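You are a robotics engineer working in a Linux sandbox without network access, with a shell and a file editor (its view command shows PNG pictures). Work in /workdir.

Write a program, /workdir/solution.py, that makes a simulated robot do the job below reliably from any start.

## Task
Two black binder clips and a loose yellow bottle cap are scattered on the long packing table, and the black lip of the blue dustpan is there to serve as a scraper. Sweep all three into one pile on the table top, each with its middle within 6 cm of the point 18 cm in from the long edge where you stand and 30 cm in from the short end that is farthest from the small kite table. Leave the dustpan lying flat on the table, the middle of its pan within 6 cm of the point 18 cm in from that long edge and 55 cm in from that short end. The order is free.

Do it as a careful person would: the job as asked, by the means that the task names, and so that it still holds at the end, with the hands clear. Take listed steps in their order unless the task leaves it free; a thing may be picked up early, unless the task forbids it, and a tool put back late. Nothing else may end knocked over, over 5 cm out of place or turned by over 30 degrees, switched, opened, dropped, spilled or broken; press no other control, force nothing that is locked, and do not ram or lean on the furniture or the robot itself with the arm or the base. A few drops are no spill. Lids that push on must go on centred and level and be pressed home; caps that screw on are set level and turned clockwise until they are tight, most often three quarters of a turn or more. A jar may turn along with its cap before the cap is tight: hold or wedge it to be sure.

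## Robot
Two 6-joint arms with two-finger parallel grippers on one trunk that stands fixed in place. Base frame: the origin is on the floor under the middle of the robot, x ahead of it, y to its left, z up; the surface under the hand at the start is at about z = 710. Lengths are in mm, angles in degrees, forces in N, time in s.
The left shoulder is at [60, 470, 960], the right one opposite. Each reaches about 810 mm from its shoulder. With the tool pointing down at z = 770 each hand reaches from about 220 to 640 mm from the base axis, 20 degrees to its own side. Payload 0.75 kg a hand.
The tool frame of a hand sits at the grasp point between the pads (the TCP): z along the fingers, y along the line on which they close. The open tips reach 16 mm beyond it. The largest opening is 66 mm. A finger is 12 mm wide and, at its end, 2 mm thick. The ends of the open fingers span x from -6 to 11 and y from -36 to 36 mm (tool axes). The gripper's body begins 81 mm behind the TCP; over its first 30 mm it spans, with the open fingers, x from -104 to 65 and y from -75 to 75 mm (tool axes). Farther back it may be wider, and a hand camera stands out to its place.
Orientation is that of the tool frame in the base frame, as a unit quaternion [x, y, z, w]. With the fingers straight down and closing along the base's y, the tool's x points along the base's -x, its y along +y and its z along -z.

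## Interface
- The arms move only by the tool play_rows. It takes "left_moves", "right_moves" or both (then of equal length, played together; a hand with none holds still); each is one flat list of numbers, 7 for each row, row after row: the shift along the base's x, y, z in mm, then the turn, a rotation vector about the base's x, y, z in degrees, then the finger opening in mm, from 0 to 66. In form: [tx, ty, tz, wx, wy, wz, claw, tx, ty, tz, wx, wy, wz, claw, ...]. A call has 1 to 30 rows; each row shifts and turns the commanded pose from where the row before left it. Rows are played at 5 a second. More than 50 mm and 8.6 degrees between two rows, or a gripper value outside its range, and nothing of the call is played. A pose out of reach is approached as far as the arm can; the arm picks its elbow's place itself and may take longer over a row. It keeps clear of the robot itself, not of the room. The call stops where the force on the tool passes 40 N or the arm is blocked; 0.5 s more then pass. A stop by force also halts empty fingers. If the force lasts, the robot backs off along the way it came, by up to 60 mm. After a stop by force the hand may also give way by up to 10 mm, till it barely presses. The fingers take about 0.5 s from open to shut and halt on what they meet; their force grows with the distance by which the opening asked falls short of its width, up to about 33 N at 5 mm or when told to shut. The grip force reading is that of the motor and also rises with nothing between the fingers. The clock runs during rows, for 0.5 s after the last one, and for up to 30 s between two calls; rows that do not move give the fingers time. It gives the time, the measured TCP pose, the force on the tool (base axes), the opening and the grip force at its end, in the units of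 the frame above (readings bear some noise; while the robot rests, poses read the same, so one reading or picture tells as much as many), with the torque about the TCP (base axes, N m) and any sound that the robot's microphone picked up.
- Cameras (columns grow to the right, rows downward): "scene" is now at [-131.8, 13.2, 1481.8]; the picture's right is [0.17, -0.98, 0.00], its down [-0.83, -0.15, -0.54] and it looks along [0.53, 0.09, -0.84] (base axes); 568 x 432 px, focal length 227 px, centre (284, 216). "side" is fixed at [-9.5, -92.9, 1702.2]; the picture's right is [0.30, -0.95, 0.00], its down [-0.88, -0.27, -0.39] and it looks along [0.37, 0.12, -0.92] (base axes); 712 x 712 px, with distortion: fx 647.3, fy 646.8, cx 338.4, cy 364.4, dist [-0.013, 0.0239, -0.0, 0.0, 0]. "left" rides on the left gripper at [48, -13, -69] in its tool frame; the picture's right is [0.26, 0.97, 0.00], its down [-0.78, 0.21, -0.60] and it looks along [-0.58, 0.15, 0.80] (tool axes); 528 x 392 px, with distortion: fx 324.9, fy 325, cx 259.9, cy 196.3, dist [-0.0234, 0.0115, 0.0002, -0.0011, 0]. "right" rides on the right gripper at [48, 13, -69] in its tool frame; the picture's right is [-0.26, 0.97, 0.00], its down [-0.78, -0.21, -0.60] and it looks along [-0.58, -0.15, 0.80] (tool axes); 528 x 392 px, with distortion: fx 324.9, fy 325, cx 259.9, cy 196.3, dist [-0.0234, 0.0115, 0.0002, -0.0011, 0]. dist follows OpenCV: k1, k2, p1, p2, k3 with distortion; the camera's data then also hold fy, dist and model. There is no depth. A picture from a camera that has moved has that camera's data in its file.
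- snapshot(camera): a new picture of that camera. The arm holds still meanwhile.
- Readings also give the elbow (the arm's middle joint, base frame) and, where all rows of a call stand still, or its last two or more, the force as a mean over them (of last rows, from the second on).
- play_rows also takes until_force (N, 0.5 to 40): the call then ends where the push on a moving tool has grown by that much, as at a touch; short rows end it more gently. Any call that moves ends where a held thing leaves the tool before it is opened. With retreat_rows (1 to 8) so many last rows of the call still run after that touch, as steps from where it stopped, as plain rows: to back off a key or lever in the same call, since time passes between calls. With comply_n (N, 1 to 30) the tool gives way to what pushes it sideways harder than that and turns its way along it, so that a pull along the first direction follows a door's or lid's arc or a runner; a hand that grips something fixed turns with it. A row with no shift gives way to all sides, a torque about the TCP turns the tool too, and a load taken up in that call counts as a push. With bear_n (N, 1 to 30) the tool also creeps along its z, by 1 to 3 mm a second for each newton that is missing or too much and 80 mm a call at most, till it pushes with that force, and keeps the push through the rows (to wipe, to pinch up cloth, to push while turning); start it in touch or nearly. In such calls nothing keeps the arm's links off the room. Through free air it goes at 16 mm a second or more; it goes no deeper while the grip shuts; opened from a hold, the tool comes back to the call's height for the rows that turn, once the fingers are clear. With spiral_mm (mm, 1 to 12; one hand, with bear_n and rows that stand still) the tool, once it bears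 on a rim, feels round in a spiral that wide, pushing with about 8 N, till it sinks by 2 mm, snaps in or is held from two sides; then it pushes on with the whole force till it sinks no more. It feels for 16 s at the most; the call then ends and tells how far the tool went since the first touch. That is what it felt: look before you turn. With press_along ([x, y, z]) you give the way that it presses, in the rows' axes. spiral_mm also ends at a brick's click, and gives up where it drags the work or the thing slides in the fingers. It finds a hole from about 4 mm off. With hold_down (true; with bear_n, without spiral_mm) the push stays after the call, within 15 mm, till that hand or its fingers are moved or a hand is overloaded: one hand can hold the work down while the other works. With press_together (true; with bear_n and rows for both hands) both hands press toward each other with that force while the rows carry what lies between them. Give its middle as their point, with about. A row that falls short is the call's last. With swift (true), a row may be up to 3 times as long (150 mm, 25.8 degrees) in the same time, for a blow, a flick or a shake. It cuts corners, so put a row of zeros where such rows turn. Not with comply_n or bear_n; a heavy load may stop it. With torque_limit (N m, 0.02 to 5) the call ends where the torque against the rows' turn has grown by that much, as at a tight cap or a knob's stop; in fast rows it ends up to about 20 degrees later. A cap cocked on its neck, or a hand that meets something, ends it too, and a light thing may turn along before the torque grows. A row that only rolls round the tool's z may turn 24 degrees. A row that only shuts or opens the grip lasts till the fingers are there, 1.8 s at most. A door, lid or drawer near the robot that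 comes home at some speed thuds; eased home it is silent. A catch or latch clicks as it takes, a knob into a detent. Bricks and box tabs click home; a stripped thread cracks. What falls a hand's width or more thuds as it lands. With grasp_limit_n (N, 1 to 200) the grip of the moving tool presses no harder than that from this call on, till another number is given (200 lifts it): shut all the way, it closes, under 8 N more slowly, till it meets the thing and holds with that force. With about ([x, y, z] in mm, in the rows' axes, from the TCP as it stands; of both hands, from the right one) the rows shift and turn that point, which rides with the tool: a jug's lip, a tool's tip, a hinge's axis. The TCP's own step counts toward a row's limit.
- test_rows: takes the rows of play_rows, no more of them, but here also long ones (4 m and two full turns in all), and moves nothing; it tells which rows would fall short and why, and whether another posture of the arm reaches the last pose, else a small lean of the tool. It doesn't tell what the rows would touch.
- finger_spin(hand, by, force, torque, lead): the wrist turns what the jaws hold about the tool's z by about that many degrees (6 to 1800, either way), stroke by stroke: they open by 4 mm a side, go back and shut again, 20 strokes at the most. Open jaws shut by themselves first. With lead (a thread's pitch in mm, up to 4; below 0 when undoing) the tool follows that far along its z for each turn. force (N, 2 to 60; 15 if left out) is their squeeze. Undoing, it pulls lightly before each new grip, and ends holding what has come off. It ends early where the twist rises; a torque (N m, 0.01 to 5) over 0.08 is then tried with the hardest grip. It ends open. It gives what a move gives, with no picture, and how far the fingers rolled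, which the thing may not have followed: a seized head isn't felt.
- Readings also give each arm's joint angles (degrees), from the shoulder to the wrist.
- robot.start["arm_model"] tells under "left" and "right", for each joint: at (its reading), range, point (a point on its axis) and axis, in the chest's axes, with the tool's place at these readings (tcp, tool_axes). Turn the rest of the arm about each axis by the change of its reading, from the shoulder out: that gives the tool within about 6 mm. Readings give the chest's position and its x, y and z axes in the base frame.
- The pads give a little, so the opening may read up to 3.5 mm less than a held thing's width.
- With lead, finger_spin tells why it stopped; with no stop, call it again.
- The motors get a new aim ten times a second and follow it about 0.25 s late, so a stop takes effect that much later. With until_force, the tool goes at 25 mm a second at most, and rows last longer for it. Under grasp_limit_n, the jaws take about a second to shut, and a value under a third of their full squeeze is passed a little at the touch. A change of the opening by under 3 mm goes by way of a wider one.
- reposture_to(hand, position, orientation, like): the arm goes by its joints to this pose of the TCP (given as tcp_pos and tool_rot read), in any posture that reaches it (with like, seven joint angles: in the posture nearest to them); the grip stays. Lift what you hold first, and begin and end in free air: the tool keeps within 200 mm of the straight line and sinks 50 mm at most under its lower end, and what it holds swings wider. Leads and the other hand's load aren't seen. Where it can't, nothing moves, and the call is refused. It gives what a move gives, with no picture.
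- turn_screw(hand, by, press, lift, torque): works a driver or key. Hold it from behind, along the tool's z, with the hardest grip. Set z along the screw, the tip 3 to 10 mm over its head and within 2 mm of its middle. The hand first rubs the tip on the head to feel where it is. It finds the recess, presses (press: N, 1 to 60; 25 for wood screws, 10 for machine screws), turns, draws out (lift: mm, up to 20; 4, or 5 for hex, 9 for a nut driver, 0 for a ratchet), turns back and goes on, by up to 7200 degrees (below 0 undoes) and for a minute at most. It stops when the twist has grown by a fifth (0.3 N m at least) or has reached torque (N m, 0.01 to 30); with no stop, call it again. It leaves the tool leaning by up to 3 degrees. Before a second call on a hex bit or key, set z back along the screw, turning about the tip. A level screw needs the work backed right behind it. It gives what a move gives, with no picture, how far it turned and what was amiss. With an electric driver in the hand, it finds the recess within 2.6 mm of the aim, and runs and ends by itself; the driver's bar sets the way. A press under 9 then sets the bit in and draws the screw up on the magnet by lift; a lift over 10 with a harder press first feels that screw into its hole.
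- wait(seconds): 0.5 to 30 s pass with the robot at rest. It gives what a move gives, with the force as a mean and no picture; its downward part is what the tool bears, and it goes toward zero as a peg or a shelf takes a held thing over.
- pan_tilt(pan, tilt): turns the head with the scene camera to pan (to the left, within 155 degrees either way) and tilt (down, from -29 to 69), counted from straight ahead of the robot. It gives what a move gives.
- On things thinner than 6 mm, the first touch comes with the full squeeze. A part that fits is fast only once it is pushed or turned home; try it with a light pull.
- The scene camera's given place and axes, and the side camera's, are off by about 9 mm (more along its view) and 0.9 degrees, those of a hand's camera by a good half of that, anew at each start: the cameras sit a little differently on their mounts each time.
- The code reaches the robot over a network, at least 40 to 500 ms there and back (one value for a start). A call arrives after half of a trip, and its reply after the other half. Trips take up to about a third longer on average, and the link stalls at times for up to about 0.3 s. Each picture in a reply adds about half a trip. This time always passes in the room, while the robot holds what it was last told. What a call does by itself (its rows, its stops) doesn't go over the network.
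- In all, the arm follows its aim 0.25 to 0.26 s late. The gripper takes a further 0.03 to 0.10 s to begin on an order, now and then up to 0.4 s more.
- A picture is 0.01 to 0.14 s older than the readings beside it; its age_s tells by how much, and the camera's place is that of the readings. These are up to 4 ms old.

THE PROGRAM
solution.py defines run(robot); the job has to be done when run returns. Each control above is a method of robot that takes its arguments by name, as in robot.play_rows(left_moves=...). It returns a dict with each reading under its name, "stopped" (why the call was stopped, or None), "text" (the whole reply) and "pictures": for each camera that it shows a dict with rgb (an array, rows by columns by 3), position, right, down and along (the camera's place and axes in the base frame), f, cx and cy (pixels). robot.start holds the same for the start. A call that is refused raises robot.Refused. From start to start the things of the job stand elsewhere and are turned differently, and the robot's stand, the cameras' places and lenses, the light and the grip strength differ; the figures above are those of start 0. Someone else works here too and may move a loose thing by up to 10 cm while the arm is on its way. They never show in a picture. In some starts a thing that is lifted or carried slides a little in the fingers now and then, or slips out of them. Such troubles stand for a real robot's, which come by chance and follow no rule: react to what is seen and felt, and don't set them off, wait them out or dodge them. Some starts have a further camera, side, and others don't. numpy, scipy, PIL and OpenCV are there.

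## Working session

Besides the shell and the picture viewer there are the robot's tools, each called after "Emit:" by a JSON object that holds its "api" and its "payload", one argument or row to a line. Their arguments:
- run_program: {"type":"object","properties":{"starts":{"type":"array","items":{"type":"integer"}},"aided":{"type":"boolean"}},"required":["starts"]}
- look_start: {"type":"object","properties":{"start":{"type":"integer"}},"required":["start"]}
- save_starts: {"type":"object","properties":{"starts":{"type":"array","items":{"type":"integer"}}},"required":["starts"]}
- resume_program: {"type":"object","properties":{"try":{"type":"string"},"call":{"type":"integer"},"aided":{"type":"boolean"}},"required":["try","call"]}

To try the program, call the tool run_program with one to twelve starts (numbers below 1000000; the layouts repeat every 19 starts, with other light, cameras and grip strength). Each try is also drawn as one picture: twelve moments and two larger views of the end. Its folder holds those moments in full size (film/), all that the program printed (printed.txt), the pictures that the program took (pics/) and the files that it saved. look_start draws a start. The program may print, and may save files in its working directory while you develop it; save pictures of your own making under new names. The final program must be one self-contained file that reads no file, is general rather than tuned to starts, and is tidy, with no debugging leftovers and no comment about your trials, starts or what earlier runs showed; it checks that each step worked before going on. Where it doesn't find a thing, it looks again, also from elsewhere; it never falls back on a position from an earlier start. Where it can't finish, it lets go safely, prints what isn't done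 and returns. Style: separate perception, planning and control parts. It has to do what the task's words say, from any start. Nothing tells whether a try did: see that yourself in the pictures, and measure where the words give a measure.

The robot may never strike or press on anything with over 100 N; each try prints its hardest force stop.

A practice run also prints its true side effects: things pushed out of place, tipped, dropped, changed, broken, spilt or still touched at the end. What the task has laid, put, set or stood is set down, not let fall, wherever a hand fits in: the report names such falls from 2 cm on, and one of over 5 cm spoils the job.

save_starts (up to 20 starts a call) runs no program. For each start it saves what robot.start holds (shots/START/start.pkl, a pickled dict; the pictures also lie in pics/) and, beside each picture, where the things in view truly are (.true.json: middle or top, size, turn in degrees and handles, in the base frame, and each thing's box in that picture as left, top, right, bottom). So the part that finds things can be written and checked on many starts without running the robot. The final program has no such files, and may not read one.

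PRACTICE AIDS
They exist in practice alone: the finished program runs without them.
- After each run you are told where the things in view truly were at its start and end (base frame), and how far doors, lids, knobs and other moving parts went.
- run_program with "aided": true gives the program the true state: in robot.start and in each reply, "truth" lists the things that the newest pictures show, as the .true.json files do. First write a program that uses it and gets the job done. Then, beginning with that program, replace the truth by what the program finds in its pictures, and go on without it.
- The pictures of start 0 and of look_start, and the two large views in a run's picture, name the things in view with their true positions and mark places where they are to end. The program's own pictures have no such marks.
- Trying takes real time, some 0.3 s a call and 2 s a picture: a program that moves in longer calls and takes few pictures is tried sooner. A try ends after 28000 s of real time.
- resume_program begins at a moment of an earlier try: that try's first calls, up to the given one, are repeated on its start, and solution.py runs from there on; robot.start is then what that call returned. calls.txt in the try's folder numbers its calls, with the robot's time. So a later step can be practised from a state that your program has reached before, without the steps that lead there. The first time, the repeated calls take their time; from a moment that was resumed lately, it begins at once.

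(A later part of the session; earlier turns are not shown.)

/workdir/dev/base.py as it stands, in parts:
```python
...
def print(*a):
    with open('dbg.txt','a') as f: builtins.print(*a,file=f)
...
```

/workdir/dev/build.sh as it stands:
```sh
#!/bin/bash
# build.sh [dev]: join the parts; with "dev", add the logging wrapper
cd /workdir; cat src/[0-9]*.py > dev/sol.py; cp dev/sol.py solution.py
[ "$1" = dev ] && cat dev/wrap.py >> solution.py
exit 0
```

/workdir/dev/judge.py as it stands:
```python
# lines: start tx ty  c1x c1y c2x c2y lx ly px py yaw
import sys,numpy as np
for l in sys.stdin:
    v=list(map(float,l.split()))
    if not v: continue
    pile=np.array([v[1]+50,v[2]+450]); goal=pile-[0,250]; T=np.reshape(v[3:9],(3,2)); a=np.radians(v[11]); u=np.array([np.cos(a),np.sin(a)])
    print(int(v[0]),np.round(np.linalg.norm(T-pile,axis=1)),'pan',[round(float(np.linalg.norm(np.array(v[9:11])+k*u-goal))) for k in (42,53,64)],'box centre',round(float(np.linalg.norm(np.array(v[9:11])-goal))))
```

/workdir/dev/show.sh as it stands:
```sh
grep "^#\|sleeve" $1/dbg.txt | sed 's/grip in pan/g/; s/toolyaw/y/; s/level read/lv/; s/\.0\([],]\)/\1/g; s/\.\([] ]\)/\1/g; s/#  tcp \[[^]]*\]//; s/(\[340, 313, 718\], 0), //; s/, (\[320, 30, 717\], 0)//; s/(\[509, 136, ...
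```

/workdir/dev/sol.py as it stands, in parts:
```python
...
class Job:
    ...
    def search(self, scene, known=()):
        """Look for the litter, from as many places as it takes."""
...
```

Emit:
{"api": "run_program", "payload": {
  "starts": [380010,380008,380003,380006,380009,380013,380014,380015,380018,570017,570016,570001]
}}

```text
start 380010: the program ran to its end; ended at 134 s after 75 calls; force stops 0; side effects: none; picture: runs/027_start380010/film.png
truly, at the start (base frame, mm): binder clip middle [369.0, 190.0, 718.0], turned 43.0 degrees; packing table front top [300.0, -360.0, 710.0], turned -90.0 degrees; binder clip middle [456.0, -19.0, 718.0], turned 33.0 degrees; lid middle [270.0, -20.0, 717.0], turned -90.0 degrees; dustpan middle [332.0, -244.0, 742.0], turned -93.0 degrees
truly, at the end (base frame, mm): binder clip middle [352.0, 127.0, 718.0], turned 70.0 degrees; packing table front top [300.0, -360.0, 710.0], turned -90.0 degrees; binder clip middle [365.0, 84.0, 718.0], turned 39.0 degrees; lid middle [339.0, 70.0, 717.0], turned -86.0 degrees; dustpan middle [346.0, -114.0, 742.0], turned -76.0 degrees
The clips and the cap are in the pile, and the dustpan lies at its place.

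start 380008: the program ran to its end; ended at 450 s after 230 calls; force stops 0; side effects: none; picture: runs/027_start380008/film.png
truly, at the start (base frame, mm): binder clip middle [335.0, 329.0, 718.0], turned -160.0 degrees; packing table front top [350.0, -360.0, 710.0], turned -90.0 degrees; binder clip middle [551.0, -63.0, 718.0], turned 34.0 degrees; lid middle [320.0, -20.0, 717.0], turned -90.0 degrees; dustpan middle [401.0, -321.0, 742.0], turned -4.0 degrees
truly, at the end (base frame, mm): binder clip middle [415.0, 110.0, 718.0], turned -168.0 degrees; packing table front top [350.0, -360.0, 710.0], turned -90.0 degrees; binder clip middle [406.0, 84.0, 718.0], turned 13.0 degrees; lid middle [375.0, 81.0, 717.0], turned -71.0 degrees; dustpan middle [383.0, -119.0, 742.0], turned -61.0 degrees
Trying again: the right arm stopped: stopped in row 16 (right hand): the held thing left the tool; the commanded pose is now the measured one
Trying again: the dustpan has slid in the fingers
The clips and the cap are in the pile, and the dustpan lies at its place.

start 380003: the program ran to its end; ended at 175 s after 93 calls; force stops 0; side effects: none; picture: runs/027_start380003/film.png
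truly, at the start (base frame, mm): binder clip middle [442.0, 338.0, 718.0], turned 169.0 degrees; packing table front top [350.0, -310.0, 710.0], turned -90.0 degrees; binder clip middle [524.0, -85.0, 718.0], turned 110.0 degrees; lid middle [320.0, 30.0, 717.0], turned -90.0 degrees; dustpan middle [333.0, -236.0, 742.0], turned -86.0 degrees
truly, at the end (base frame, mm): binder clip middle [402.0, 146.0, 718.0], turned 169.0 degrees; packing table front top [350.0, -310.0, 710.0], turned -90.0 degrees; binder clip middle [419.0, 117.0, 718.0], turned 156.0 degrees; lid middle [375.0, 128.0, 717.0], turned -99.0 degrees; dustpan middle [389.0, -71.0, 742.0], turned -61.0 degrees
The clips and the cap are in the pile, and the dustpan lies at its place.

start 380006: the program ran to its end; ended at 133 s after 82 calls; force stops 0; side effects: none; picture: runs/027_start380006/film.png
truly, at the start (base frame, mm): binder clip middle [314.0, 371.0, 718.0], turned 152.0 degrees; packing table front top [350.0, -210.0, 710.0], turned -90.0 degrees; binder clip middle [545.0, 71.0, 718.0], turned 111.0 degrees; lid middle [320.0, 130.0, 717.0], turned -90.0 degrees; dustpan middle [365.0, -252.0, 742.0], turned 0.0 degrees
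truly, at the end (base frame, mm): binder clip middle [376.0, 250.0, 718.0], turned 94.0 degrees; packing table front top [350.0, -210.0, 710.0], turned -90.0 degrees; binder clip middle [410.0, 210.0, 718.0], turned 145.0 degrees; lid middle [386.0, 214.0, 717.0], turned -82.0 degrees; dustpan middle [380.0, 32.0, 742.0], turned -63.0 degrees
The clips and the cap are in the pile, and the dustpan lies at its place.

start 380009: the program ran to its end; ended at 154 s after 88 calls; force stops 0; side effects: none; picture: runs/027_start380009/film.png
truly, at the start (base frame, mm): binder clip middle [251.0, 206.0, 718.0], turned 111.0 degrees; packing table front top [350.0, -360.0, 710.0], turned -90.0 degrees; binder clip middle [527.0, -92.0, 718.0], turned -167.0 degrees; lid middle [320.0, -20.0, 717.0], turned -90.0 degrees; dustpan middle [339.0, -379.0, 742.0], turned 87.0 degrees
truly, at the end (base frame, mm): binder clip middle [402.0, 91.0, 718.0], turned 166.0 degrees; packing table front top [350.0, -360.0, 710.0], turned -90.0 degrees; binder clip middle [416.0, 66.0, 718.0], turned 133.0 degrees; lid middle [367.0, 80.0, 717.0], turned -93.0 degrees; dustpan middle [366.0, -93.0, 742.0], turned -59.0 degrees
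The clips and the cap are in the pile, and the dustpan lies at its place.

start 380013: the program ran to its end; ended at 167 s after 86 calls; force stops 0; side effects: none; picture: runs/027_start380013/film.png
truly, at the start (base frame, mm): binder clip middle [328.0, 354.0, 718.0], turned -65.0 degrees; packing table front top [350.0, -310.0, 710.0], turned -90.0 degrees; binder clip middle [520.0, 10.0, 718.0], turned 152.0 degrees; lid middle [320.0, 30.0, 717.0], turned -90.0 degrees; dustpan middle [328.0, -326.0, 742.0], turned 89.0 degrees
truly, at the end (base frame, mm): binder clip middle [389.0, 162.0, 718.0], turned -31.0 degrees; packing table front top [350.0, -310.0, 710.0], turned -90.0 degrees; binder clip middle [414.0, 118.0, 718.0], turned 162.0 degrees; lid middle [384.0, 117.0, 717.0], turned -90.0 degrees; dustpan middle [385.0, -71.0, 742.0], turned -60.0 degrees
Trying again: the dustpan is not where it was seen
The clips and the cap are in the pile, and the dustpan lies at its place.

start 380014: the program ran to its end; ended at 251 s after 123 calls; force stops 0; side effects: none; picture: runs/027_start380014/film.png
truly, at the start (base frame, mm): binder clip middle [291.0, 272.0, 718.0], turned -4.0 degrees; packing table front top [350.0, -410.0, 710.0], turned -90.0 degrees; binder clip middle [538.0, -103.0, 718.0], turned 72.0 degrees; lid middle [320.0, -70.0, 717.0], turned -90.0 degrees; dustpan middle [402.0, -347.0, 742.0], turned 2.0 degrees
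truly, at the end (base frame, mm): binder clip middle [390.0, 72.0, 718.0], turned 56.0 degrees; packing table front top [350.0, -410.0, 710.0], turned -90.0 degrees; binder clip middle [388.0, 35.0, 718.0], turned 56.0 degrees; lid middle [362.0, 25.0, 717.0], turned -85.0 degrees; dustpan middle [378.0, -155.0, 742.0], turned -62.0 degrees
The clips and the cap are in the pile, and the dustpan lies at its place.

start 380015: the program ran to its end; ended at 185 s after 96 calls; force stops 0; side effects: none; picture: runs/027_start380015/film.png
truly, at the start (base frame, mm): binder clip middle [320.0, 249.0, 718.0], turned -121.0 degrees; packing table front top [400.0, -260.0, 710.0], turned -90.0 degrees; binder clip middle [544.0, 106.0, 718.0], turned 41.0 degrees; lid middle [370.0, 80.0, 717.0], turned -90.0 degrees; dustpan middle [439.0, -210.0, 742.0], turned 1.0 degrees
truly, at the end (base frame, mm): binder clip middle [457.0, 209.0, 718.0], turned -103.0 degrees; packing table front top [400.0, -260.0, 710.0], turned -90.0 degrees; binder clip middle [436.0, 174.0, 718.0], turned 53.0 degrees; lid middle [402.0, 198.0, 717.0], turned -101.0 degrees; dustpan middle [434.0, -16.0, 742.0], turned -61.0 degrees
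Trying again: the dustpan is not where it was seen
Trying again: the left arm stopped: stopped in row 7 (left hand): the held thing left the tool; the commanded pose is now the measured one
The clips and the cap are in the pile, and the dustpan lies at its place.

start 380018: the program ran to its end; ended at 168 s after 81 calls; force stops 0; side effects: none; picture: runs/027_start380018/film.png
truly, at the start (base frame, mm): binder clip middle [287.0, 258.0, 718.0], turned 78.0 degrees; packing table front top [350.0, -310.0, 710.0], turned -90.0 degrees; binder clip middle [515.0, 29.0, 718.0], turned -5.0 degrees; lid middle [320.0, 30.0, 717.0], turned -90.0 degrees; dustpan middle [403.0, -266.0, 742.0], turned -177.0 degrees
truly, at the end (base frame, mm): binder clip middle [369.0, 146.0, 718.0], turned 94.0 degrees; packing table front top [350.0, -310.0, 710.0], turned -90.0 degrees; binder clip middle [414.0, 156.0, 718.0], turned 8.0 degrees; lid middle [389.0, 116.0, 717.0], turned -105.0 degrees; dustpan middle [386.0, -66.0, 742.0], turned -61.0 degrees
The clips and the cap are in the pile, and the dustpan lies at its place.

start 570017: the program ran to its end; ended at 207 s after 118 calls; force stops 0; side effects: none; picture: runs/027_start570017/film.png
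truly, at the start (base frame, mm): binder clip middle [335.0, 320.0, 718.0], turned 133.0 degrees; packing table front top [250.0, -310.0, 710.0], turned -90.0 degrees; binder clip middle [403.0, 6.0, 718.0], turned -74.0 degrees; lid middle [220.0, 30.0, 717.0], turned -90.0 degrees; dustpan middle [310.0, -318.0, 742.0], turned 90.0 degrees
truly, at the end (base frame, mm): binder clip middle [335.0, 139.0, 718.0], turned 180.0 degrees; packing table front top [250.0, -310.0, 710.0], turned -90.0 degrees; binder clip middle [323.0, 94.0, 718.0], turned -135.0 degrees; lid middle [299.0, 132.0, 717.0], turned -93.0 degrees; dustpan middle [336.0, -56.0, 742.0], turned -103.0 degrees
The clips and the cap are in the pile, and the dustpan lies at its place.

start 570016: the program ran to its end; ended at 307 s after 170 calls; force stops 0; side effects: none; picture: runs/027_start570016/film.png
truly, at the start (base frame, mm): binder clip middle [252.0, 314.0, 718.0], turned 153.0 degrees; packing table front top [300.0, -360.0, 710.0], turned -90.0 degrees; binder clip middle [494.0, 98.0, 718.0], turned 104.0 degrees; lid middle [270.0, -20.0, 717.0], turned -90.0 degrees; dustpan middle [309.0, -394.0, 742.0], turned 90.0 degrees
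truly, at the end (base frame, mm): binder clip middle [335.0, 108.0, 718.0], turned 163.0 degrees; packing table front top [300.0, -360.0, 710.0], turned -90.0 degrees; binder clip middle [350.0, 82.0, 718.0], turned 123.0 degrees; lid middle [307.0, 93.0, 717.0], turned -81.0 degrees; dustpan middle [344.0, -107.0, 742.0], turned -75.0 degrees
The clips and the cap are in the pile, and the dustpan lies at its place.

start 570001: the program ran to its end; ended at 186 s after 100 calls; force stops 0; side effects: none; picture: runs/027_start570001/film.png
truly, at the start (base frame, mm): binder clip middle [241.0, 77.0, 718.0], turned -7.0 degrees; packing table front top [300.0, -410.0, 710.0], turned -90.0 degrees; binder clip middle [473.0, -76.0, 718.0], turned -42.0 degrees; lid middle [270.0, -70.0, 717.0], turned -90.0 degrees; dustpan middle [405.0, -322.0, 742.0], turned -88.0 degrees
truly, at the end (base frame, mm): binder clip middle [342.0, 76.0, 718.0], turned 21.0 degrees; packing table front top [300.0, -410.0, 710.0], turned -90.0 degrees; binder clip middle [401.0, 43.0, 718.0], turned -81.0 degrees; lid middle [354.0, 7.0, 717.0], turned -77.0 degrees; dustpan middle [354.0, -166.0, 742.0], turned -75.0 degrees
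The clips and the cap are in the pile, and the dustpan lies at its place.
```

```bash
cd /workdir/dev && python3 judge.py <<'E'
380010 300 -360 352 127 365 84 339 70 346 -114 -76
380008 350 -360 415 110 406 84 375 81 383 -119 -61
380003 350 -310 402 146 419 117 375 128 389 -71 -61
380006 350 -210 376 250 410 210 386 214 380 32 -63
380009 350 -360 402 91 416 66 367 80 366 -93 -59
380013 350 -310 389 162 414 118 384 117 385 -71 -60
380014 350 -410 390 72 388 35 362 25 378 -155 -62
380015 400 -260 457 209 436 174 402 198 434 -16 -61
380018 350 -310 369 146 414 156 389 116 386 -66 -61
570017 250 -310 335 139 323 94 299 132 336 -56 -103
570016 300 -360 335 108 350 82 307 93 344 -107 -75
570001 300 -410 342 76 401 43 354 7 354 -166 -75
E
for s in 380008 570016 380015; do echo == $s; grep -v '^ *[0-9]* *[0-9.]*     [lr] ' ../runs/027_start$s/dbg.txt | sed 's/  hold (.*hinge/ hinge/' | cut -c1-170; done
```

```text
380010 [37. 16. 23.] pan [8, 10, 20] box centre 46
380008 [25.  8. 27.] pan [5, 10, 21] box centre 44
380003 [ 6. 30. 28.] pan [10, 16, 26] box centre 41
380006 [26. 32. 30.] pan [5, 7, 18] box centre 47
380009 [ 2. 29. 34.] pan [33, 23, 12] box centre 75
380013 [25. 26. 28.] pan [7, 13, 24] box centre 42
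380014 [34. 13. 41.] pan [18, 9, 8] box centre 59
380015 [20. 21. 49.] pan [8, 10, 19] box centre 47
380018 [32. 21. 26.] pan [10, 12, 21] box centre 46
570017 [35. 51.  8.] pan [30, 24, 23] box centre 65
570016 [23.  8. 43.] pan [13, 8, 14] box centre 53
570001 [37. 51. 33.] pan [15, 19, 27] box centre 44
== 380008
  5   9.8 TABLE pile (401.0,89.8) yaw 0.22
  6   9.8 SEEN cap(321,-19):135 clip(557,-73):225 clip(327,339):260
  6   9.8 PICK right lean 8 slide 0 pan lip (569,-327) yaw -3.4
  9  20.9   over (-3.8,0.3,-1.4) (1.7,1.6,-4.2)
 15  34.0 PRINT Trying again: the right arm stopped: stopped in row 16 (right hand): the held thing left the tool; the commanded pose is now the measured one
 19  41.1 SEEN cap(321,-19):135 clip(557,-73):225 clip(327,339):260
 19  41.1 PICK right lean 8 slide 0 pan lip (567,-327) yaw -3.7
 22  51.1   over (-4.2,0.1,-2.2) (1.6,1.6,-4.2)
 30  65.1  hinge 40.2
 30  65.1 SEEN cap(321,-19):135 clip(557,-74):226 clip(327,339):260
 30  65.1 SWEEP right push (374,-89)->(438,25) yaw 60 pitch 47 skew 0 bank 0 score 130 exp (379,83) (557,-74) (327,339)
 32  72.5  hinge 42.3
 39  83.8  hinge 42.1
 41  86.2  hinge 42.7
 41  86.2 SEEN cap(378,84):23 clip(563,-67):225 clip(327,339):260
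 41  86.2 SWEEP right drag (608,-4)->(422,-109) yaw 50 pitch 31 skew 21 bank 0 score -42 exp (378,84) (441,-154) (327,339)
 43  92.8  hinge 42.2
 50 106.1  hinge 43.1
 52 108.4  hinge 42.6
 52 108.4 SEEN cap(378,84):23 clip(430,-144):235 clip(327,339):260
 52 108.4 SWEEP right push (437,-201)->(405,57) yaw 97 pitch 39 skew 0 bank 0 score 217 exp (378,84) (403,70) (327,339)
 54 113.5  hinge 39.5
 61 127.2  hinge 41.4
 61 127.2 SEEN cap(379,83):22 clip(403,63):26 clip(327,339):260
 61 127.2 LAY right lip (461,-262) yaw -60 lean 8 slide (0)
 63 137.4  hinge 42.8
 70 154.0 SEEN cap(380,83):22 clip(403,63):26 clip(327,339):260
 70 154.0 PICK left lean 24 slide 0 pan lip (456,-261) yaw -61.8
 73 159.1   over (-2.6,3.3,-1.5) (0.4,-1.2,-3.6)
 80 170.9  hinge 47.2
 80 170.9 SEEN cap(379,83):22 clip(403,63):26 clip(327,339):260
 80 170.9 SWEEP left drag (312,405)->(379,120) yaw 114 pitch 55 skew 11 bank 0 score 255 exp (379,83) (403,63) (395,109)
 82 180.2  hinge 51.7
 89 194.4  hinge 40.5
 91 196.7  hinge 43.6
 91 196.7 SEEN cap(379,84):23 clip(409,42):48 clip(386,119):32
 91 196.7 SWEEP left drag (421,-30)->(408,50) yaw -80 pitch 39 skew 0 bank 0 score 107 exp (379,84) (404,70) (386,119)
 94 205.8  hinge 46.1
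101 216.7  hinge 53.4
103 219.0  hinge 53.5
103 219.0 SEEN cap(379,84):22 clip(409,77):15 clip(379,154):67
103 219.0 SWEEP left push (339,208)->(348,116) yaw -84 pitch 47 skew 0 bank 0 score 107 exp (379,84) (409,77) (384,106)
105 222.5  hinge 63.8
105 222.5 PRINT Trying again: the dustpan has slid in the fingers
106 222.5  hinge 63.6
106 222.5 SEEN cap(379,84):22 clip(408,77):14 clip(380,155):68
106 222.5 LAY left lip (401,-210) yaw -75 lean 8 slide (0)
108 230.8  hinge 70.3
116 245.5 SEEN clip(380,154):68 clip(409,77):14 cap(378,78):25
116 245.5 PICK left lean 16 slide 0 pan lip (404,-219) yaw -76.3
119 252.6   over (-1.7,3.4,0.1) (0.2,-0.7,-3.8)
126 265.1  hinge 40.9
126 265.1 SEEN cap(379,84):22 clip(408,77):15 clip(379,154):67
126 265.1 SWEEP left push (339,208)->(348,116) yaw -84 pitch 47 skew 0 bank 0 score 107 exp (379,84) (408,77) (384,106)
128 269.6  hinge 39.3
135 280.7  hinge 34.1
137 282.7  hinge 39.2
137 282.7 SEEN cap(363,58):49 clip(424,35):59 clip(377,98):25
137 282.7 SWEEP left drag (325,26)->(355,51) yaw -140 pitch 39 skew 0 bank 0 score 105 exp (383,74) (424,35) (377,98)
139 286.3  hinge 43.6
146 296.6  hinge 43.5
148 298.9  hinge 43.6
148 298.9 SEEN cap(381,78):23 clip(385,110):25 clip(427,34):61
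148 298.9 SWEEP left drag (444,-42)->(385,29) yaw -50 pitch 47 skew 0 bank 0 score 104 exp (381,78) (385,110) (401,66)
150 303.5  hinge 46.6
157 314.2  hinge 47.1
159 316.3  hinge 47.1
159 316.3 SEEN cap(360,93):41 clip(404,65):25 clip(371,140):58
159 316.3 SWEEP left push (341,190)->(384,118) yaw -58 pitch 55 skew 0 bank 0 score 105 exp (366,83) (404,65) (391,107)
161 319.8  hinge 48.6
168 330.1  hinge 39.1
170 332.5  hinge 44.8
170 332.5 SEEN cap(378,66):33 clip(404,89):2 clip(419,37):56
170 332.5 SWEEP left drag (423,-36)->(418,52) yaw -86 pitch 39 skew 0 bank 0 score 85 exp (377,86) (404,89) (417,73)
172 336.1  hinge 52.0
179 347.2  hinge 51.6
181 349.6  hinge 67.0
181 349.6 SEEN cap(377,82):24 clip(417,87):16 clip(408,140):50
181 349.6 LAY left lip (461,-198) yaw -60 lean 8 slide (0)
183 355.1  hinge 70.3
190 369.4 SEEN cap(377,82):24 clip(417,87):16 clip(407,139):49
190 369.4 PICK right lean 0 slide 0 pan lip (464,-201) yaw -60.4
193 376.8   over (1.1,-1.3,1.1) (1.0,1.9,-3.6)
201 391.2  hinge 41.6
201 391.2 SEEN cap(377,82):25 clip(418,87):16 clip(407,139):49
201 391.2 SWEEP right drag (357,224)->(347,140) yaw 83 pitch 31 skew 0 bank 0 score 78 exp (377,82) (418,87) (403,110)
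203 397.9  hinge 44.0
210 409.6  hinge 44.3
212 412.1  hinge 45.0
212 412.1 SEEN cap(379,82):23 clip(414,38):53 clip(408,93):7
212 412.1 SWEEP right push (428,-18)->(409,58) yaw 104 pitch 39 skew 0 bank 0 score 106 exp (379,82) (406,70) (408,93)
214 415.0  hinge 44.0
221 425.6  hinge 50.2
221 425.6 SEEN cap(378,81):24 clip(407,71):19 clip(408,124):34
221 425.6 LAY right lip (461,-262) yaw -60 lean 8 slide (0)
223 433.2  hinge 50.6
230 449.6 SEEN cap(378,82):24 clip(407,71):19 clip(408,124):34
230 449.6 PRINT The clips and the cap are in the pile, and the dustpan lies at its place.
230 449.6 END  pan middle (5,-2)
== 570016
  5   8.8 TABLE pile (353.0,88.7) yaw 0.53
  6   8.8 SEEN cap(272,-20):135 clip(506,101):153 clip(258,324):253
  6   8.8 PICK right lean 8 slide 35 pan lip (308,-219) yaw 89.9
  9  18.0   over (-1.9,4.0,0.4) (0.2,1.6,-4.3)
 16  28.2  hinge 39.9
 16  28.2 SEEN cap(272,-20):135 clip(506,101):153 clip(258,324):253
 16  28.2 LAY right lip (355,-279) yaw -90 lean 8 slide (0)
 18  42.0  hinge 41.4
 25  56.6 SEEN cap(272,-20):135 clip(506,101):153 clip(258,324):253
 25  56.6 PICK left lean 24 slide 0 pan lip (357,-271) yaw -90.0
 28  63.4   over (1.3,7.6,0.9) (-0.7,0.0,-0.1)
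 35  72.9  hinge 41.2
 37  74.9  hinge 41.8
 37  74.9 SEEN cap(271,-20):136 clip(506,101):153 clip(258,324):253
 37  74.9 SWEEP left drag (185,338)->(327,310) yaw 179 pitch 39 skew 11 bank 0 score 55 exp (271,-20) (506,101) (347,311)
 40  85.6  hinge 33.7
 47  95.6  hinge 29.2
 49  97.0  hinge 39.6
 49  97.0 SEEN cap(271,-20):136 clip(357,309):220 clip(506,101):153
 49  97.0 SWEEP left drag (328,372)->(313,105) yaw 107 pitch 47 skew 21 bank 0 score 172 exp (271,-20) (367,103) (506,101)
 52 109.3  hinge 44.0
 59 120.6  hinge 42.2
 61 122.5  hinge 42.6
 61 122.5 SEEN cap(271,-20):136 clip(506,101):153 clip(353,112):22
 61 122.5 SWEEP left drag (267,-85)->(342,16) yaw -126 pitch 31 skew 0 bank 0 score 141 exp (339,70) (506,101) (353,112)
 64 133.4  hinge 38.2
 71 143.6  hinge 37.7
 73 145.7  hinge 35.6
 73 145.7 SEEN cap(338,67):26 clip(506,101):153 clip(354,112):23
 73 145.7 SWEEP left push (512,159)->(503,69) yaw -95 pitch 39 skew 0 bank 0 score -48 exp (338,67) (502,56) (354,112)
 75 148.9  hinge 34.9
 82 157.8  hinge 27.6
 82 157.8 SEEN cap(338,67):26 clip(353,112):23 clip(498,31):156
 82 157.8 LAY left lip (386,-275) yaw -75 lean 16 slide (0)
 84 164.8  hinge 41.7
 91 177.1 SEEN cap(339,69):24 clip(353,111):22 clip(498,31):156
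 91 177.1 PICK right lean 8 slide 0 pan lip (388,-268) yaw -75.1
 94 186.1   over (-0.5,3.7,-0.7) (0.1,-1.5,-4.4)
101 196.1  hinge 40.9
101 196.1 SEEN cap(338,67):26 clip(353,111):22 clip(498,31):156
101 196.1 SWEEP right drag (539,98)->(463,-26) yaw 58 pitch 31 skew 0 bank 0 score -95 exp (338,67) (353,111) (451,-45)
103 203.5  hinge 43.3
110 213.2  hinge 41.3
112 214.8  hinge 40.8
112 214.8 SEEN cap(338,67):26 clip(444,-58):172 clip(353,111):22
112 214.8 SWEEP right push (415,-152)->(296,5) yaw 127 pitch 47 skew 0 bank 0 score 152 exp (338,67) (352,64) (353,111)
114 218.1  hinge 36.1
121 228.0  hinge 36.5
121 228.0 SEEN cap(331,71):28 clip(343,145):57 clip(362,67):23
121 228.0 LAY right lip (386,-307) yaw -75 lean 8 slide (0)
124 239.1  hinge 39.2
131 253.9 SEEN cap(331,71):28 clip(362,67):23 clip(343,145):57
131 253.9 PICK left lean 24 slide 0 pan lip (377,-299) yaw -77.7
134 258.3   over (1.8,9.3,0.1) (-0.4,0.2,-0.1)
141 267.4  hinge 41.1
141 267.4 SEEN cap(332,71):27 clip(344,146):57 clip(362,67):23
141 267.4 SWEEP left push (350,203)->(341,121) yaw -96 pitch 47 skew 0 bank 0 score 107 exp (332,71) (340,108) (362,67)
143 271.4  hinge 38.1
150 279.9  hinge 37.6
150 279.9 SEEN cap(318,50):52 clip(372,47):46 clip(340,108):23
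150 279.9 SWEEP left drag (384,-32)->(372,50) yaw -92 pitch 31 skew -11 bank 0 score 109 exp (317,93) (370,73) (340,108)
152 281.8  hinge 39.7
159 291.2  hinge 38.9
161 292.8  hinge 38.7
161 292.8 SEEN cap(310,93):43 clip(337,120):34 clip(361,90):8
161 292.8 LAY left lip (386,-275) yaw -75 lean 24 slide (0)
163 295.8  hinge 42.9
170 307.3 SEEN cap(309,93):43 clip(337,119):34 clip(361,90):7
170 307.3 PRINT The clips and the cap are in the pile, and the dustpan lies at its place.
170 307.3 END  pan middle (1,8)
== 380015
  5   9.6 TABLE pile (445.9,188.5) yaw 0.15
  6   9.6 SEEN cap(371,79):132 clip(551,93):141 clip(305,254):155
  6   9.6 PICK right lean 8 slide 0 pan lip (606,-205) yaw 0.9
  8  18.4 PRINT Trying again: the dustpan is not where it was seen
 10  23.0 SEEN cap(371,79):132 clip(551,93):141 clip(305,254):155
 10  23.0 PICK right lean 8 slide 0 pan lip (583,-188) yaw -0.1
 13  30.9   over (-4.4,-1.9,-0.7) (0.6,0.9,0.5)
 20  43.5  hinge 44.2
 20  43.5 SEEN cap(371,79):132 clip(551,93):141 clip(305,254):155
 20  43.5 SWEEP right push (375,30)->(459,126) yaw 48 pitch 39 skew 0 bank 0 score 131 exp (447,165) (551,93) (305,254)
 22  48.9  hinge 43.1
 29  60.1  hinge 29.8
 31  62.5  hinge 29.6
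 31  62.5 SEEN cap(452,168):20 clip(551,93):141 clip(305,254):155
 31  62.5 LAY right lip (581,-153) yaw -30 lean 16 slide (0)
 33  69.8  hinge 44.2
 40  84.9 SEEN cap(453,168):21 clip(551,93):141 clip(305,254):155
 40  84.9 PICK left lean 24 slide 0 pan lip (576,-156) yaw -31.5
 43  90.0   over (-5.5,0.9,-2.7) (0.6,-0.9,-2.7)
 49 100.3 PRINT Trying again: the left arm stopped: stopped in row 7 (left hand): the held thing left the tool; the commanded pose is now the measured one
 53 106.6 SEEN cap(453,169):21 clip(551,93):141 clip(305,254):155
 53 106.6 PICK left lean 24 slide 0 pan lip (578,-157) yaw -31.9
 56 111.6   over (-5.7,1.3,-2.8) (0.6,-0.9,-2.8)
 63 123.3  hinge 42.8
 65 126.0  hinge 42.1
 65 126.0 SEEN cap(452,168):21 clip(552,93):143 clip(305,254):155
 65 126.0 SWEEP left drag (240,281)->(414,209) yaw 168 pitch 47 skew 11 bank 0 score 229 exp (452,168) (552,93) (433,210)
 67 133.1  hinge 42.5
 74 145.0  hinge 35.4
 76 147.7  hinge 39.0
 76 147.7 SEEN cap(453,169):20 clip(551,93):141 clip(440,206):18
 76 147.7 SWEEP left drag (594,19)->(450,123) yaw -35 pitch 31 skew 0 bank 0 score 152 exp (440,178) (452,164) (440,206)
 78 153.3  hinge 38.0
 85 166.1  hinge 34.2
 87 168.5  hinge 37.0
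 87 168.5 SEEN cap(404,197):42 clip(448,165):23 clip(438,210):22
 87 168.5 LAY left lip (506,-164) yaw -60 lean 16 slide (0)
 89 171.7  hinge 43.1
 96 184.8 SEEN cap(405,196):41 clip(447,165):23 clip(437,209):22
 96 184.8 PRINT The clips and the cap are in the pile, and the dustpan lies at its place.
 96 184.8 END  pan middle (9,1)
```

```bash
cd /workdir/dev && cat > nudge.py <<'E'
import glob,re,numpy as np
R=[]
for f in sorted(glob.glob('../runs/02[0-7]*/dbg.txt')+glob.glob('../runs/01[7-9]*/dbg.txt')):
    seen=sw=None
    for l in open(f):
        if 'TABLE' in l: pile=np.array(eval(re.search(r'\(.*?\)',l)[0]))
        if 'SEEN' in l:
            s=[(k,np.array(eval(p))) for k,p in re.findall(r'(cap|clip)(\(.*?\))',l)]
            if sw is not None and len(s)==3==len(seen):
                P=[np.array(eval(p)) for p in re.findall(r'\(.*?\)',sw)]; exp=P[2:]
                i=np.argmax([np.linalg.norm(e-t[1]) for e,t in zip(exp,seen)]); k,p=seen[i]; u=(pile-p)/np.linalg.norm(pile-p)
                if np.linalg.norm(exp[i]-pile)<35:
                    q=min([x for kk,x in s if kk==k and np.linalg.norm(x-exp[i])<70] or [None],key=lambda x:0 if x is None else (x-pile)@u)
                    others=[x for kk,x in s if x is not q]
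                    n=sum(np.linalg.norm(t[1]-pile)<60 for j,t in enumerate(seen) if j!=i)
                    if q is not None: R.append((k,np.linalg.norm(p-pile),n,(q-exp[i])@u,np.linalg.norm(q-pile),[(kk,x-pile,u,x is q or min(np.linalg.norm(x-t[1]) for t in seen if t[0]==kk)) for kk,x in s]))
            seen=s; sw=None
        if 'SWEEP' in l: sw=l
        if 'Trying again' in l: sw=None
lim={'cap':46,'clip':35}
for k in ('clip','cap'):
  for name,sel in (('nudge',lambda r:r[1]<80),('long',lambda r:r[1]>=80)):
    S=[r for r in R if r[0]==k and sel(r) and r[2]==2]
    if not S: continue
    print(k,name,len(S),'overshoot pct',np.percentile([r[3] for r in S],[5,25,50,75,95]).round())
    for back in (0,3,6,9,12):
        ok=[all(np.linalg.norm(x-u*(back if m is True else min(back,m)))<=lim[kk] for kk,x,u,m in r[5]) for r in S]
        print('   back',back,'done',round(np.mean(ok),2))
E
python3 nudge.py
```

```text
clip nudge 81 overshoot pct [-10.  -0.   4.   9.  23.]
   back 0 done 0.41
   back 3 done 0.41
   back 6 done 0.42
   back 9 done 0.42
   back 12 done 0.37
clip long 78 overshoot pct [-19.  -8.  -3.   2.  11.]
   back 0 done 0.67
   back 3 done 0.63
   back 6 done 0.5
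   back 9 done 0.42
   back 12 done 0.33
cap nudge 7 overshoot pct [-5. -1.  3.  5.  6.]
   back 0 done 0.43
   back 3 done 0.43
   back 6 done 0.43
   back 9 done 0.43
   back 12 done 0.43
cap long 27 overshoot pct [-5. -3. -0.  2.  2.]
   back 0 done 0.41
   back 3 done 0.41
   back 6 done 0.41
   back 9 done 0.41
   back 12 done 0.44
```

```bash
cd /workdir && rm -rf dev/src_v7 && cp -r src dev/src_v7 && dev/build.sh && awk 'length>100' solution.py; wc -l solution.py; python3 - <<'E'
import ast,re,collections
s=open('solution.py').read(); t=ast.parse(s)
c=collections.Counter(re.findall(r'[A-Za-z_][A-Za-z_0-9]*',s))
names=set()
for n in ast.walk(t):
    if isinstance(n,(ast.FunctionDef,ast.ClassDef)): names.add(n.name)
    if isinstance(n,ast.Name) and isinstance(n.ctx,ast.Store): names.add(n.id)
    if isinstance(n,ast.Attribute) and isinstance(n.ctx,ast.Store): names.add(n.attr)
    if isinstance(n,ast.alias): names.add(n.asname or n.name)
    if isinstance(n,ast.arg): names.add(n.arg)
print('used once:',[n for n in names if c[n]<2])
print([l for l in s.splitlines() if re.search(r'open\(|pickle|truth|debug|trial|\bstart \d|TODO',l)])
E
cp solution.py dev/solution_v7_plain.py
```

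```text
1775 solution.py
used once: ['__getitem__']
[]
```

Emit:
{"api": "run_program", "payload": {
  "starts": [760000,760001,760002,760003,760004,760005,760006,760007,760008,760009,760010,760011]
}}

```text
start 760000: the program ran to its end; ended at 135 s after 80 calls; force stops 0; side effects: none; picture: runs/028_start760000/film.png
truly, at the start (base frame, mm): binder clip middle [359.0, 332.0, 718.0], turned 10.0 degrees; packing table front top [350.0, -310.0, 710.0], turned -90.0 degrees; binder clip middle [484.0, 26.0, 718.0], turned 141.0 degrees; lid middle [320.0, 30.0, 717.0], turned -90.0 degrees; dustpan middle [370.0, -261.0, 742.0], turned 4.0 degrees
truly, at the end (base frame, mm): binder clip middle [386.0, 170.0, 718.0], turned 21.0 degrees; packing table front top [350.0, -310.0, 710.0], turned -90.0 degrees; binder clip middle [417.0, 130.0, 718.0], turned 154.0 degrees; lid middle [385.0, 119.0, 717.0], turned -98.0 degrees; dustpan middle [391.0, -72.0, 742.0], turned -62.0 degrees
The clips and the cap are in the pile, and the dustpan lies at its place.

start 760001: the program ran to its end; ended at 186 s after 102 calls; force stops 0; side effects: none; picture: runs/028_start760001/film.png
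truly, at the start (base frame, mm): binder clip middle [241.0, 77.0, 718.0], turned -7.0 degrees; packing table front top [300.0, -410.0, 710.0], turned -90.0 degrees; binder clip middle [473.0, -76.0, 718.0], turned -42.0 degrees; lid middle [270.0, -70.0, 717.0], turned -90.0 degrees; dustpan middle [405.0, -322.0, 742.0], turned -88.0 degrees
truly, at the end (base frame, mm): binder clip middle [343.0, 70.0, 718.0], turned 18.0 degrees; packing table front top [300.0, -410.0, 710.0], turned -90.0 degrees; binder clip middle [404.0, 44.0, 718.0], turned -81.0 degrees; lid middle [358.0, 6.0, 717.0], turned -101.0 degrees; dustpan middle [360.0, -171.0, 742.0], turned -75.0 degrees
The clips and the cap are in the pile, and the dustpan lies at its place.

start 760002: the program ran to its end; ended at 131 s after 78 calls; force stops 0; side effects: none; picture: runs/028_start760002/film.png
truly, at the start (base frame, mm): binder clip middle [337.0, 146.0, 718.0], turned 130.0 degrees; binder clip middle [545.0, -66.0, 718.0], turned -131.0 degrees; lid middle [320.0, -70.0, 717.0], turned -90.0 degrees; dustpan middle [316.0, -332.0, 742.0], turned 86.0 degrees
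truly, at the end (base frame, mm): binder clip middle [366.0, 42.0, 718.0], turned 112.0 degrees; packing table front top [350.0, -410.0, 710.0], turned -90.0 degrees; binder clip middle [420.0, 23.0, 718.0], turned -132.0 degrees; lid middle [373.0, 14.0, 717.0], turned -87.0 degrees; dustpan middle [388.0, -150.0, 742.0], turned -60.0 degrees
The clips and the cap are in the pile, and the dustpan lies at its place.

start 760003: the program ran to its end; ended at 176 s after 90 calls; force stops 0; side effects: none; picture: runs/028_start760003/film.png
truly, at the start (base frame, mm): binder clip middle [442.0, 338.0, 718.0], turned 169.0 degrees; packing table front top [350.0, -310.0, 710.0], turned -90.0 degrees; binder clip middle [524.0, -85.0, 718.0], turned 110.0 degrees; lid middle [320.0, 30.0, 717.0], turned -90.0 degrees; dustpan middle [333.0, -236.0, 742.0], turned -86.0 degrees
truly, at the end (base frame, mm): binder clip middle [404.0, 156.0, 718.0], turned 164.0 degrees; packing table front top [350.0, -310.0, 710.0], turned -90.0 degrees; binder clip middle [412.0, 111.0, 718.0], turned 149.0 degrees; lid middle [375.0, 127.0, 717.0], turned -100.0 degrees; dustpan middle [385.0, -54.0, 742.0], turned -60.0 degrees
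The clips and the cap are in the pile, and the dustpan lies at its place.

start 760004: the program ran to its end; ended at 175 s after 107 calls; force stops 0; side effects: none; picture: runs/028_start760004/film.png
truly, at the start (base frame, mm): binder clip middle [417.0, 196.0, 718.0], turned 90.0 degrees; packing table front top [300.0, -360.0, 710.0], turned -90.0 degrees; binder clip middle [478.0, -105.0, 718.0], turned 163.0 degrees; lid middle [270.0, -20.0, 717.0], turned -90.0 degrees; dustpan middle [322.0, -336.0, 742.0], turned -179.0 degrees
truly, at the end (base frame, mm): binder clip middle [369.0, 109.0, 718.0], turned 47.0 degrees; packing table front top [300.0, -360.0, 710.0], turned -90.0 degrees; binder clip middle [349.0, 70.0, 718.0], turned 136.0 degrees; lid middle [323.0, 112.0, 717.0], turned -93.0 degrees; dustpan middle [350.0, -106.0, 742.0], turned -75.0 degrees
The clips and the cap are in the pile, and the dustpan lies at its place.

start 760005: the program ran to its end; ended at 148 s after 81 calls; force stops 0; side effects: none; picture: runs/028_start760005/film.png
truly, at the start (base frame, mm): binder clip middle [340.0, 313.0, 718.0], turned -51.0 degrees; packing table front top [350.0, -310.0, 710.0], turned -90.0 degrees; binder clip middle [509.0, 136.0, 718.0], turned 68.0 degrees; lid middle [320.0, 30.0, 717.0], turned -90.0 degrees; dustpan middle [393.0, -301.0, 742.0], turned 88.0 degrees
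truly, at the end (base frame, mm): binder clip middle [392.0, 174.0, 718.0], turned -54.0 degrees; packing table front top [350.0, -310.0, 710.0], turned -90.0 degrees; binder clip middle [406.0, 135.0, 718.0], turned 80.0 degrees; lid middle [381.0, 116.0, 717.0], turned -95.0 degrees; dustpan middle [384.0, -72.0, 742.0], turned -61.0 degrees
The clips and the cap are in the pile, and the dustpan lies at its place.

start 760006: the program ran to its end; ended at 142 s after 80 calls; force stops 0; side effects: none; picture: runs/028_start760006/film.png
truly, at the start (base frame, mm): binder clip middle [314.0, 371.0, 718.0], turned 152.0 degrees; packing table front top [350.0, -210.0, 710.0], turned -90.0 degrees; binder clip middle [545.0, 71.0, 718.0], turned 111.0 degrees; lid middle [320.0, 130.0, 717.0], turned -90.0 degrees; dustpan middle [365.0, -252.0, 742.0], turned 0.0 degrees
truly, at the end (base frame, mm): binder clip middle [380.0, 252.0, 718.0], turned 100.0 degrees; packing table front top [350.0, -210.0, 710.0], turned -90.0 degrees; binder clip middle [411.0, 212.0, 718.0], turned 148.0 degrees; lid middle [386.0, 215.0, 717.0], turned -95.0 degrees; dustpan middle [375.0, 35.0, 742.0], turned -63.0 degrees
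The clips and the cap are in the pile, and the dustpan lies at its place.

start 760007: the program ran to its end; ended at 202 s after 109 calls; force stops 0; side effects: none; picture: runs/028_start760007/film.png
truly, at the start (base frame, mm): binder clip middle [422.0, 299.0, 718.0], turned 134.0 degrees; packing table front top [300.0, -360.0, 710.0], turned -90.0 degrees; binder clip middle [447.0, 51.0, 718.0], turned -40.0 degrees; lid middle [270.0, -20.0, 717.0], turned -90.0 degrees; dustpan middle [313.0, -286.0, 742.0], turned -93.0 degrees
truly, at the end (base frame, mm): binder clip middle [352.0, 108.0, 718.0], turned 153.0 degrees; packing table front top [300.0, -360.0, 710.0], turned -90.0 degrees; binder clip middle [382.0, 93.0, 718.0], turned -55.0 degrees; lid middle [327.0, 74.0, 717.0], turned -100.0 degrees; dustpan middle [349.0, -114.0, 742.0], turned -76.0 degrees
The clips and the cap are in the pile, and the dustpan lies at its place.

start 760008: the program ran to its end; ended at 331 s after 205 calls; force stops 0; side effects: none; picture: runs/028_start760008/film.png
truly, at the start (base frame, mm): binder clip middle [335.0, 329.0, 718.0], turned -160.0 degrees; packing table front top [350.0, -360.0, 710.0], turned -90.0 degrees; binder clip middle [551.0, -63.0, 718.0], turned 34.0 degrees; lid middle [320.0, -20.0, 717.0], turned -90.0 degrees; dustpan middle [401.0, -321.0, 742.0], turned -4.0 degrees
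truly, at the end (base frame, mm): binder clip middle [392.0, 109.0, 718.0], turned -106.0 degrees; packing table front top [350.0, -360.0, 710.0], turned -90.0 degrees; binder clip middle [409.0, 87.0, 718.0], turned 69.0 degrees; lid middle [368.0, 83.0, 717.0], turned -101.0 degrees; dustpan middle [374.0, -81.0, 742.0], turned -61.0 degrees
The clips and the cap are in the pile, and the dustpan lies at its place.

start 760009: the program ran to its end; ended at 82 s after 46 calls; force stops 0; side effects: none; picture: runs/028_start760009/film.png
truly, at the start (base frame, mm): binder clip middle [251.0, 206.0, 718.0], turned 112.0 degrees; packing table front top [350.0, -360.0, 710.0], turned -90.0 degrees; binder clip middle [527.0, -92.0, 718.0], turned -167.0 degrees; lid middle [320.0, -20.0, 717.0], turned -90.0 degrees; dustpan middle [339.0, -379.0, 742.0], turned 87.0 degrees
truly, at the end (base frame, mm): binder clip middle [251.0, 206.0, 718.0], turned 112.0 degrees; packing table front top [350.0, -360.0, 710.0], turned -90.0 degrees; binder clip middle [399.0, 86.0, 718.0], turned 133.0 degrees; lid middle [296.0, 14.0, 717.0], turned -93.0 degrees; dustpan middle [378.0, -105.0, 742.0], turned -92.0 degrees
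Stopping, as the dustpan is not seen lying on the table.
Not done: a cap is not in the pile; a clip is not in the pile; the dustpan does not lie at its place.

start 760010: the program ran to its end; ended at 138 s after 75 calls; force stops 0; side effects: none; picture: runs/028_start760010/film.png
truly, at the start (base frame, mm): binder clip middle [369.0, 190.0, 718.0], turned 43.0 degrees; packing table front top [300.0, -360.0, 710.0], turned -90.0 degrees; binder clip middle [456.0, -19.0, 718.0], turned 33.0 degrees; lid middle [270.0, -20.0, 717.0], turned -90.0 degrees; dustpan middle [332.0, -244.0, 742.0], turned -93.0 degrees
truly, at the end (base frame, mm): binder clip middle [351.0, 127.0, 718.0], turned 77.0 degrees; packing table front top [300.0, -360.0, 710.0], turned -90.0 degrees; binder clip middle [364.0, 79.0, 718.0], turned 41.0 degrees; lid middle [340.0, 72.0, 717.0], turned -86.0 degrees; dustpan middle [343.0, -112.0, 742.0], turned -76.0 degrees
The clips and the cap are in the pile, and the dustpan lies at its place.

start 760011: the program ran to its end; ended at 220 s after 149 calls; force stops 0; side effects: none; picture: runs/028_start760011/film.png
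truly, at the start (base frame, mm): binder clip middle [442.0, 304.0, 718.0], turned -114.0 degrees; packing table front top [350.0, -360.0, 710.0], turned -90.0 degrees; binder clip middle [511.0, 4.0, 718.0], turned -143.0 degrees; lid middle [320.0, -20.0, 717.0], turned -90.0 degrees; dustpan middle [410.0, -368.0, 742.0], turned 90.0 degrees
truly, at the end (base frame, mm): binder clip middle [418.0, 117.0, 718.0], turned -66.0 degrees; packing table front top [350.0, -360.0, 710.0], turned -90.0 degrees; binder clip middle [401.0, 65.0, 718.0], turned -168.0 degrees; lid middle [366.0, 80.0, 717.0], turned -73.0 degrees; dustpan middle [379.0, -121.0, 742.0], turned -61.0 degrees
Trying again: the dustpan is not under the hand
Trying again: the dustpan is not under the hand
Trying again: the dustpan is not under the hand
Trying again: the dustpan is not under the hand
Trying again: the dustpan is not under the hand
Trying again: the dustpan is not under the hand
Trying again: the dustpan is not under the hand
Trying again: the dustpan is not under the hand
Trying again: the dustpan is not under the hand
The clips and the cap are in the pile, and the dustpan lies at its place.
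```

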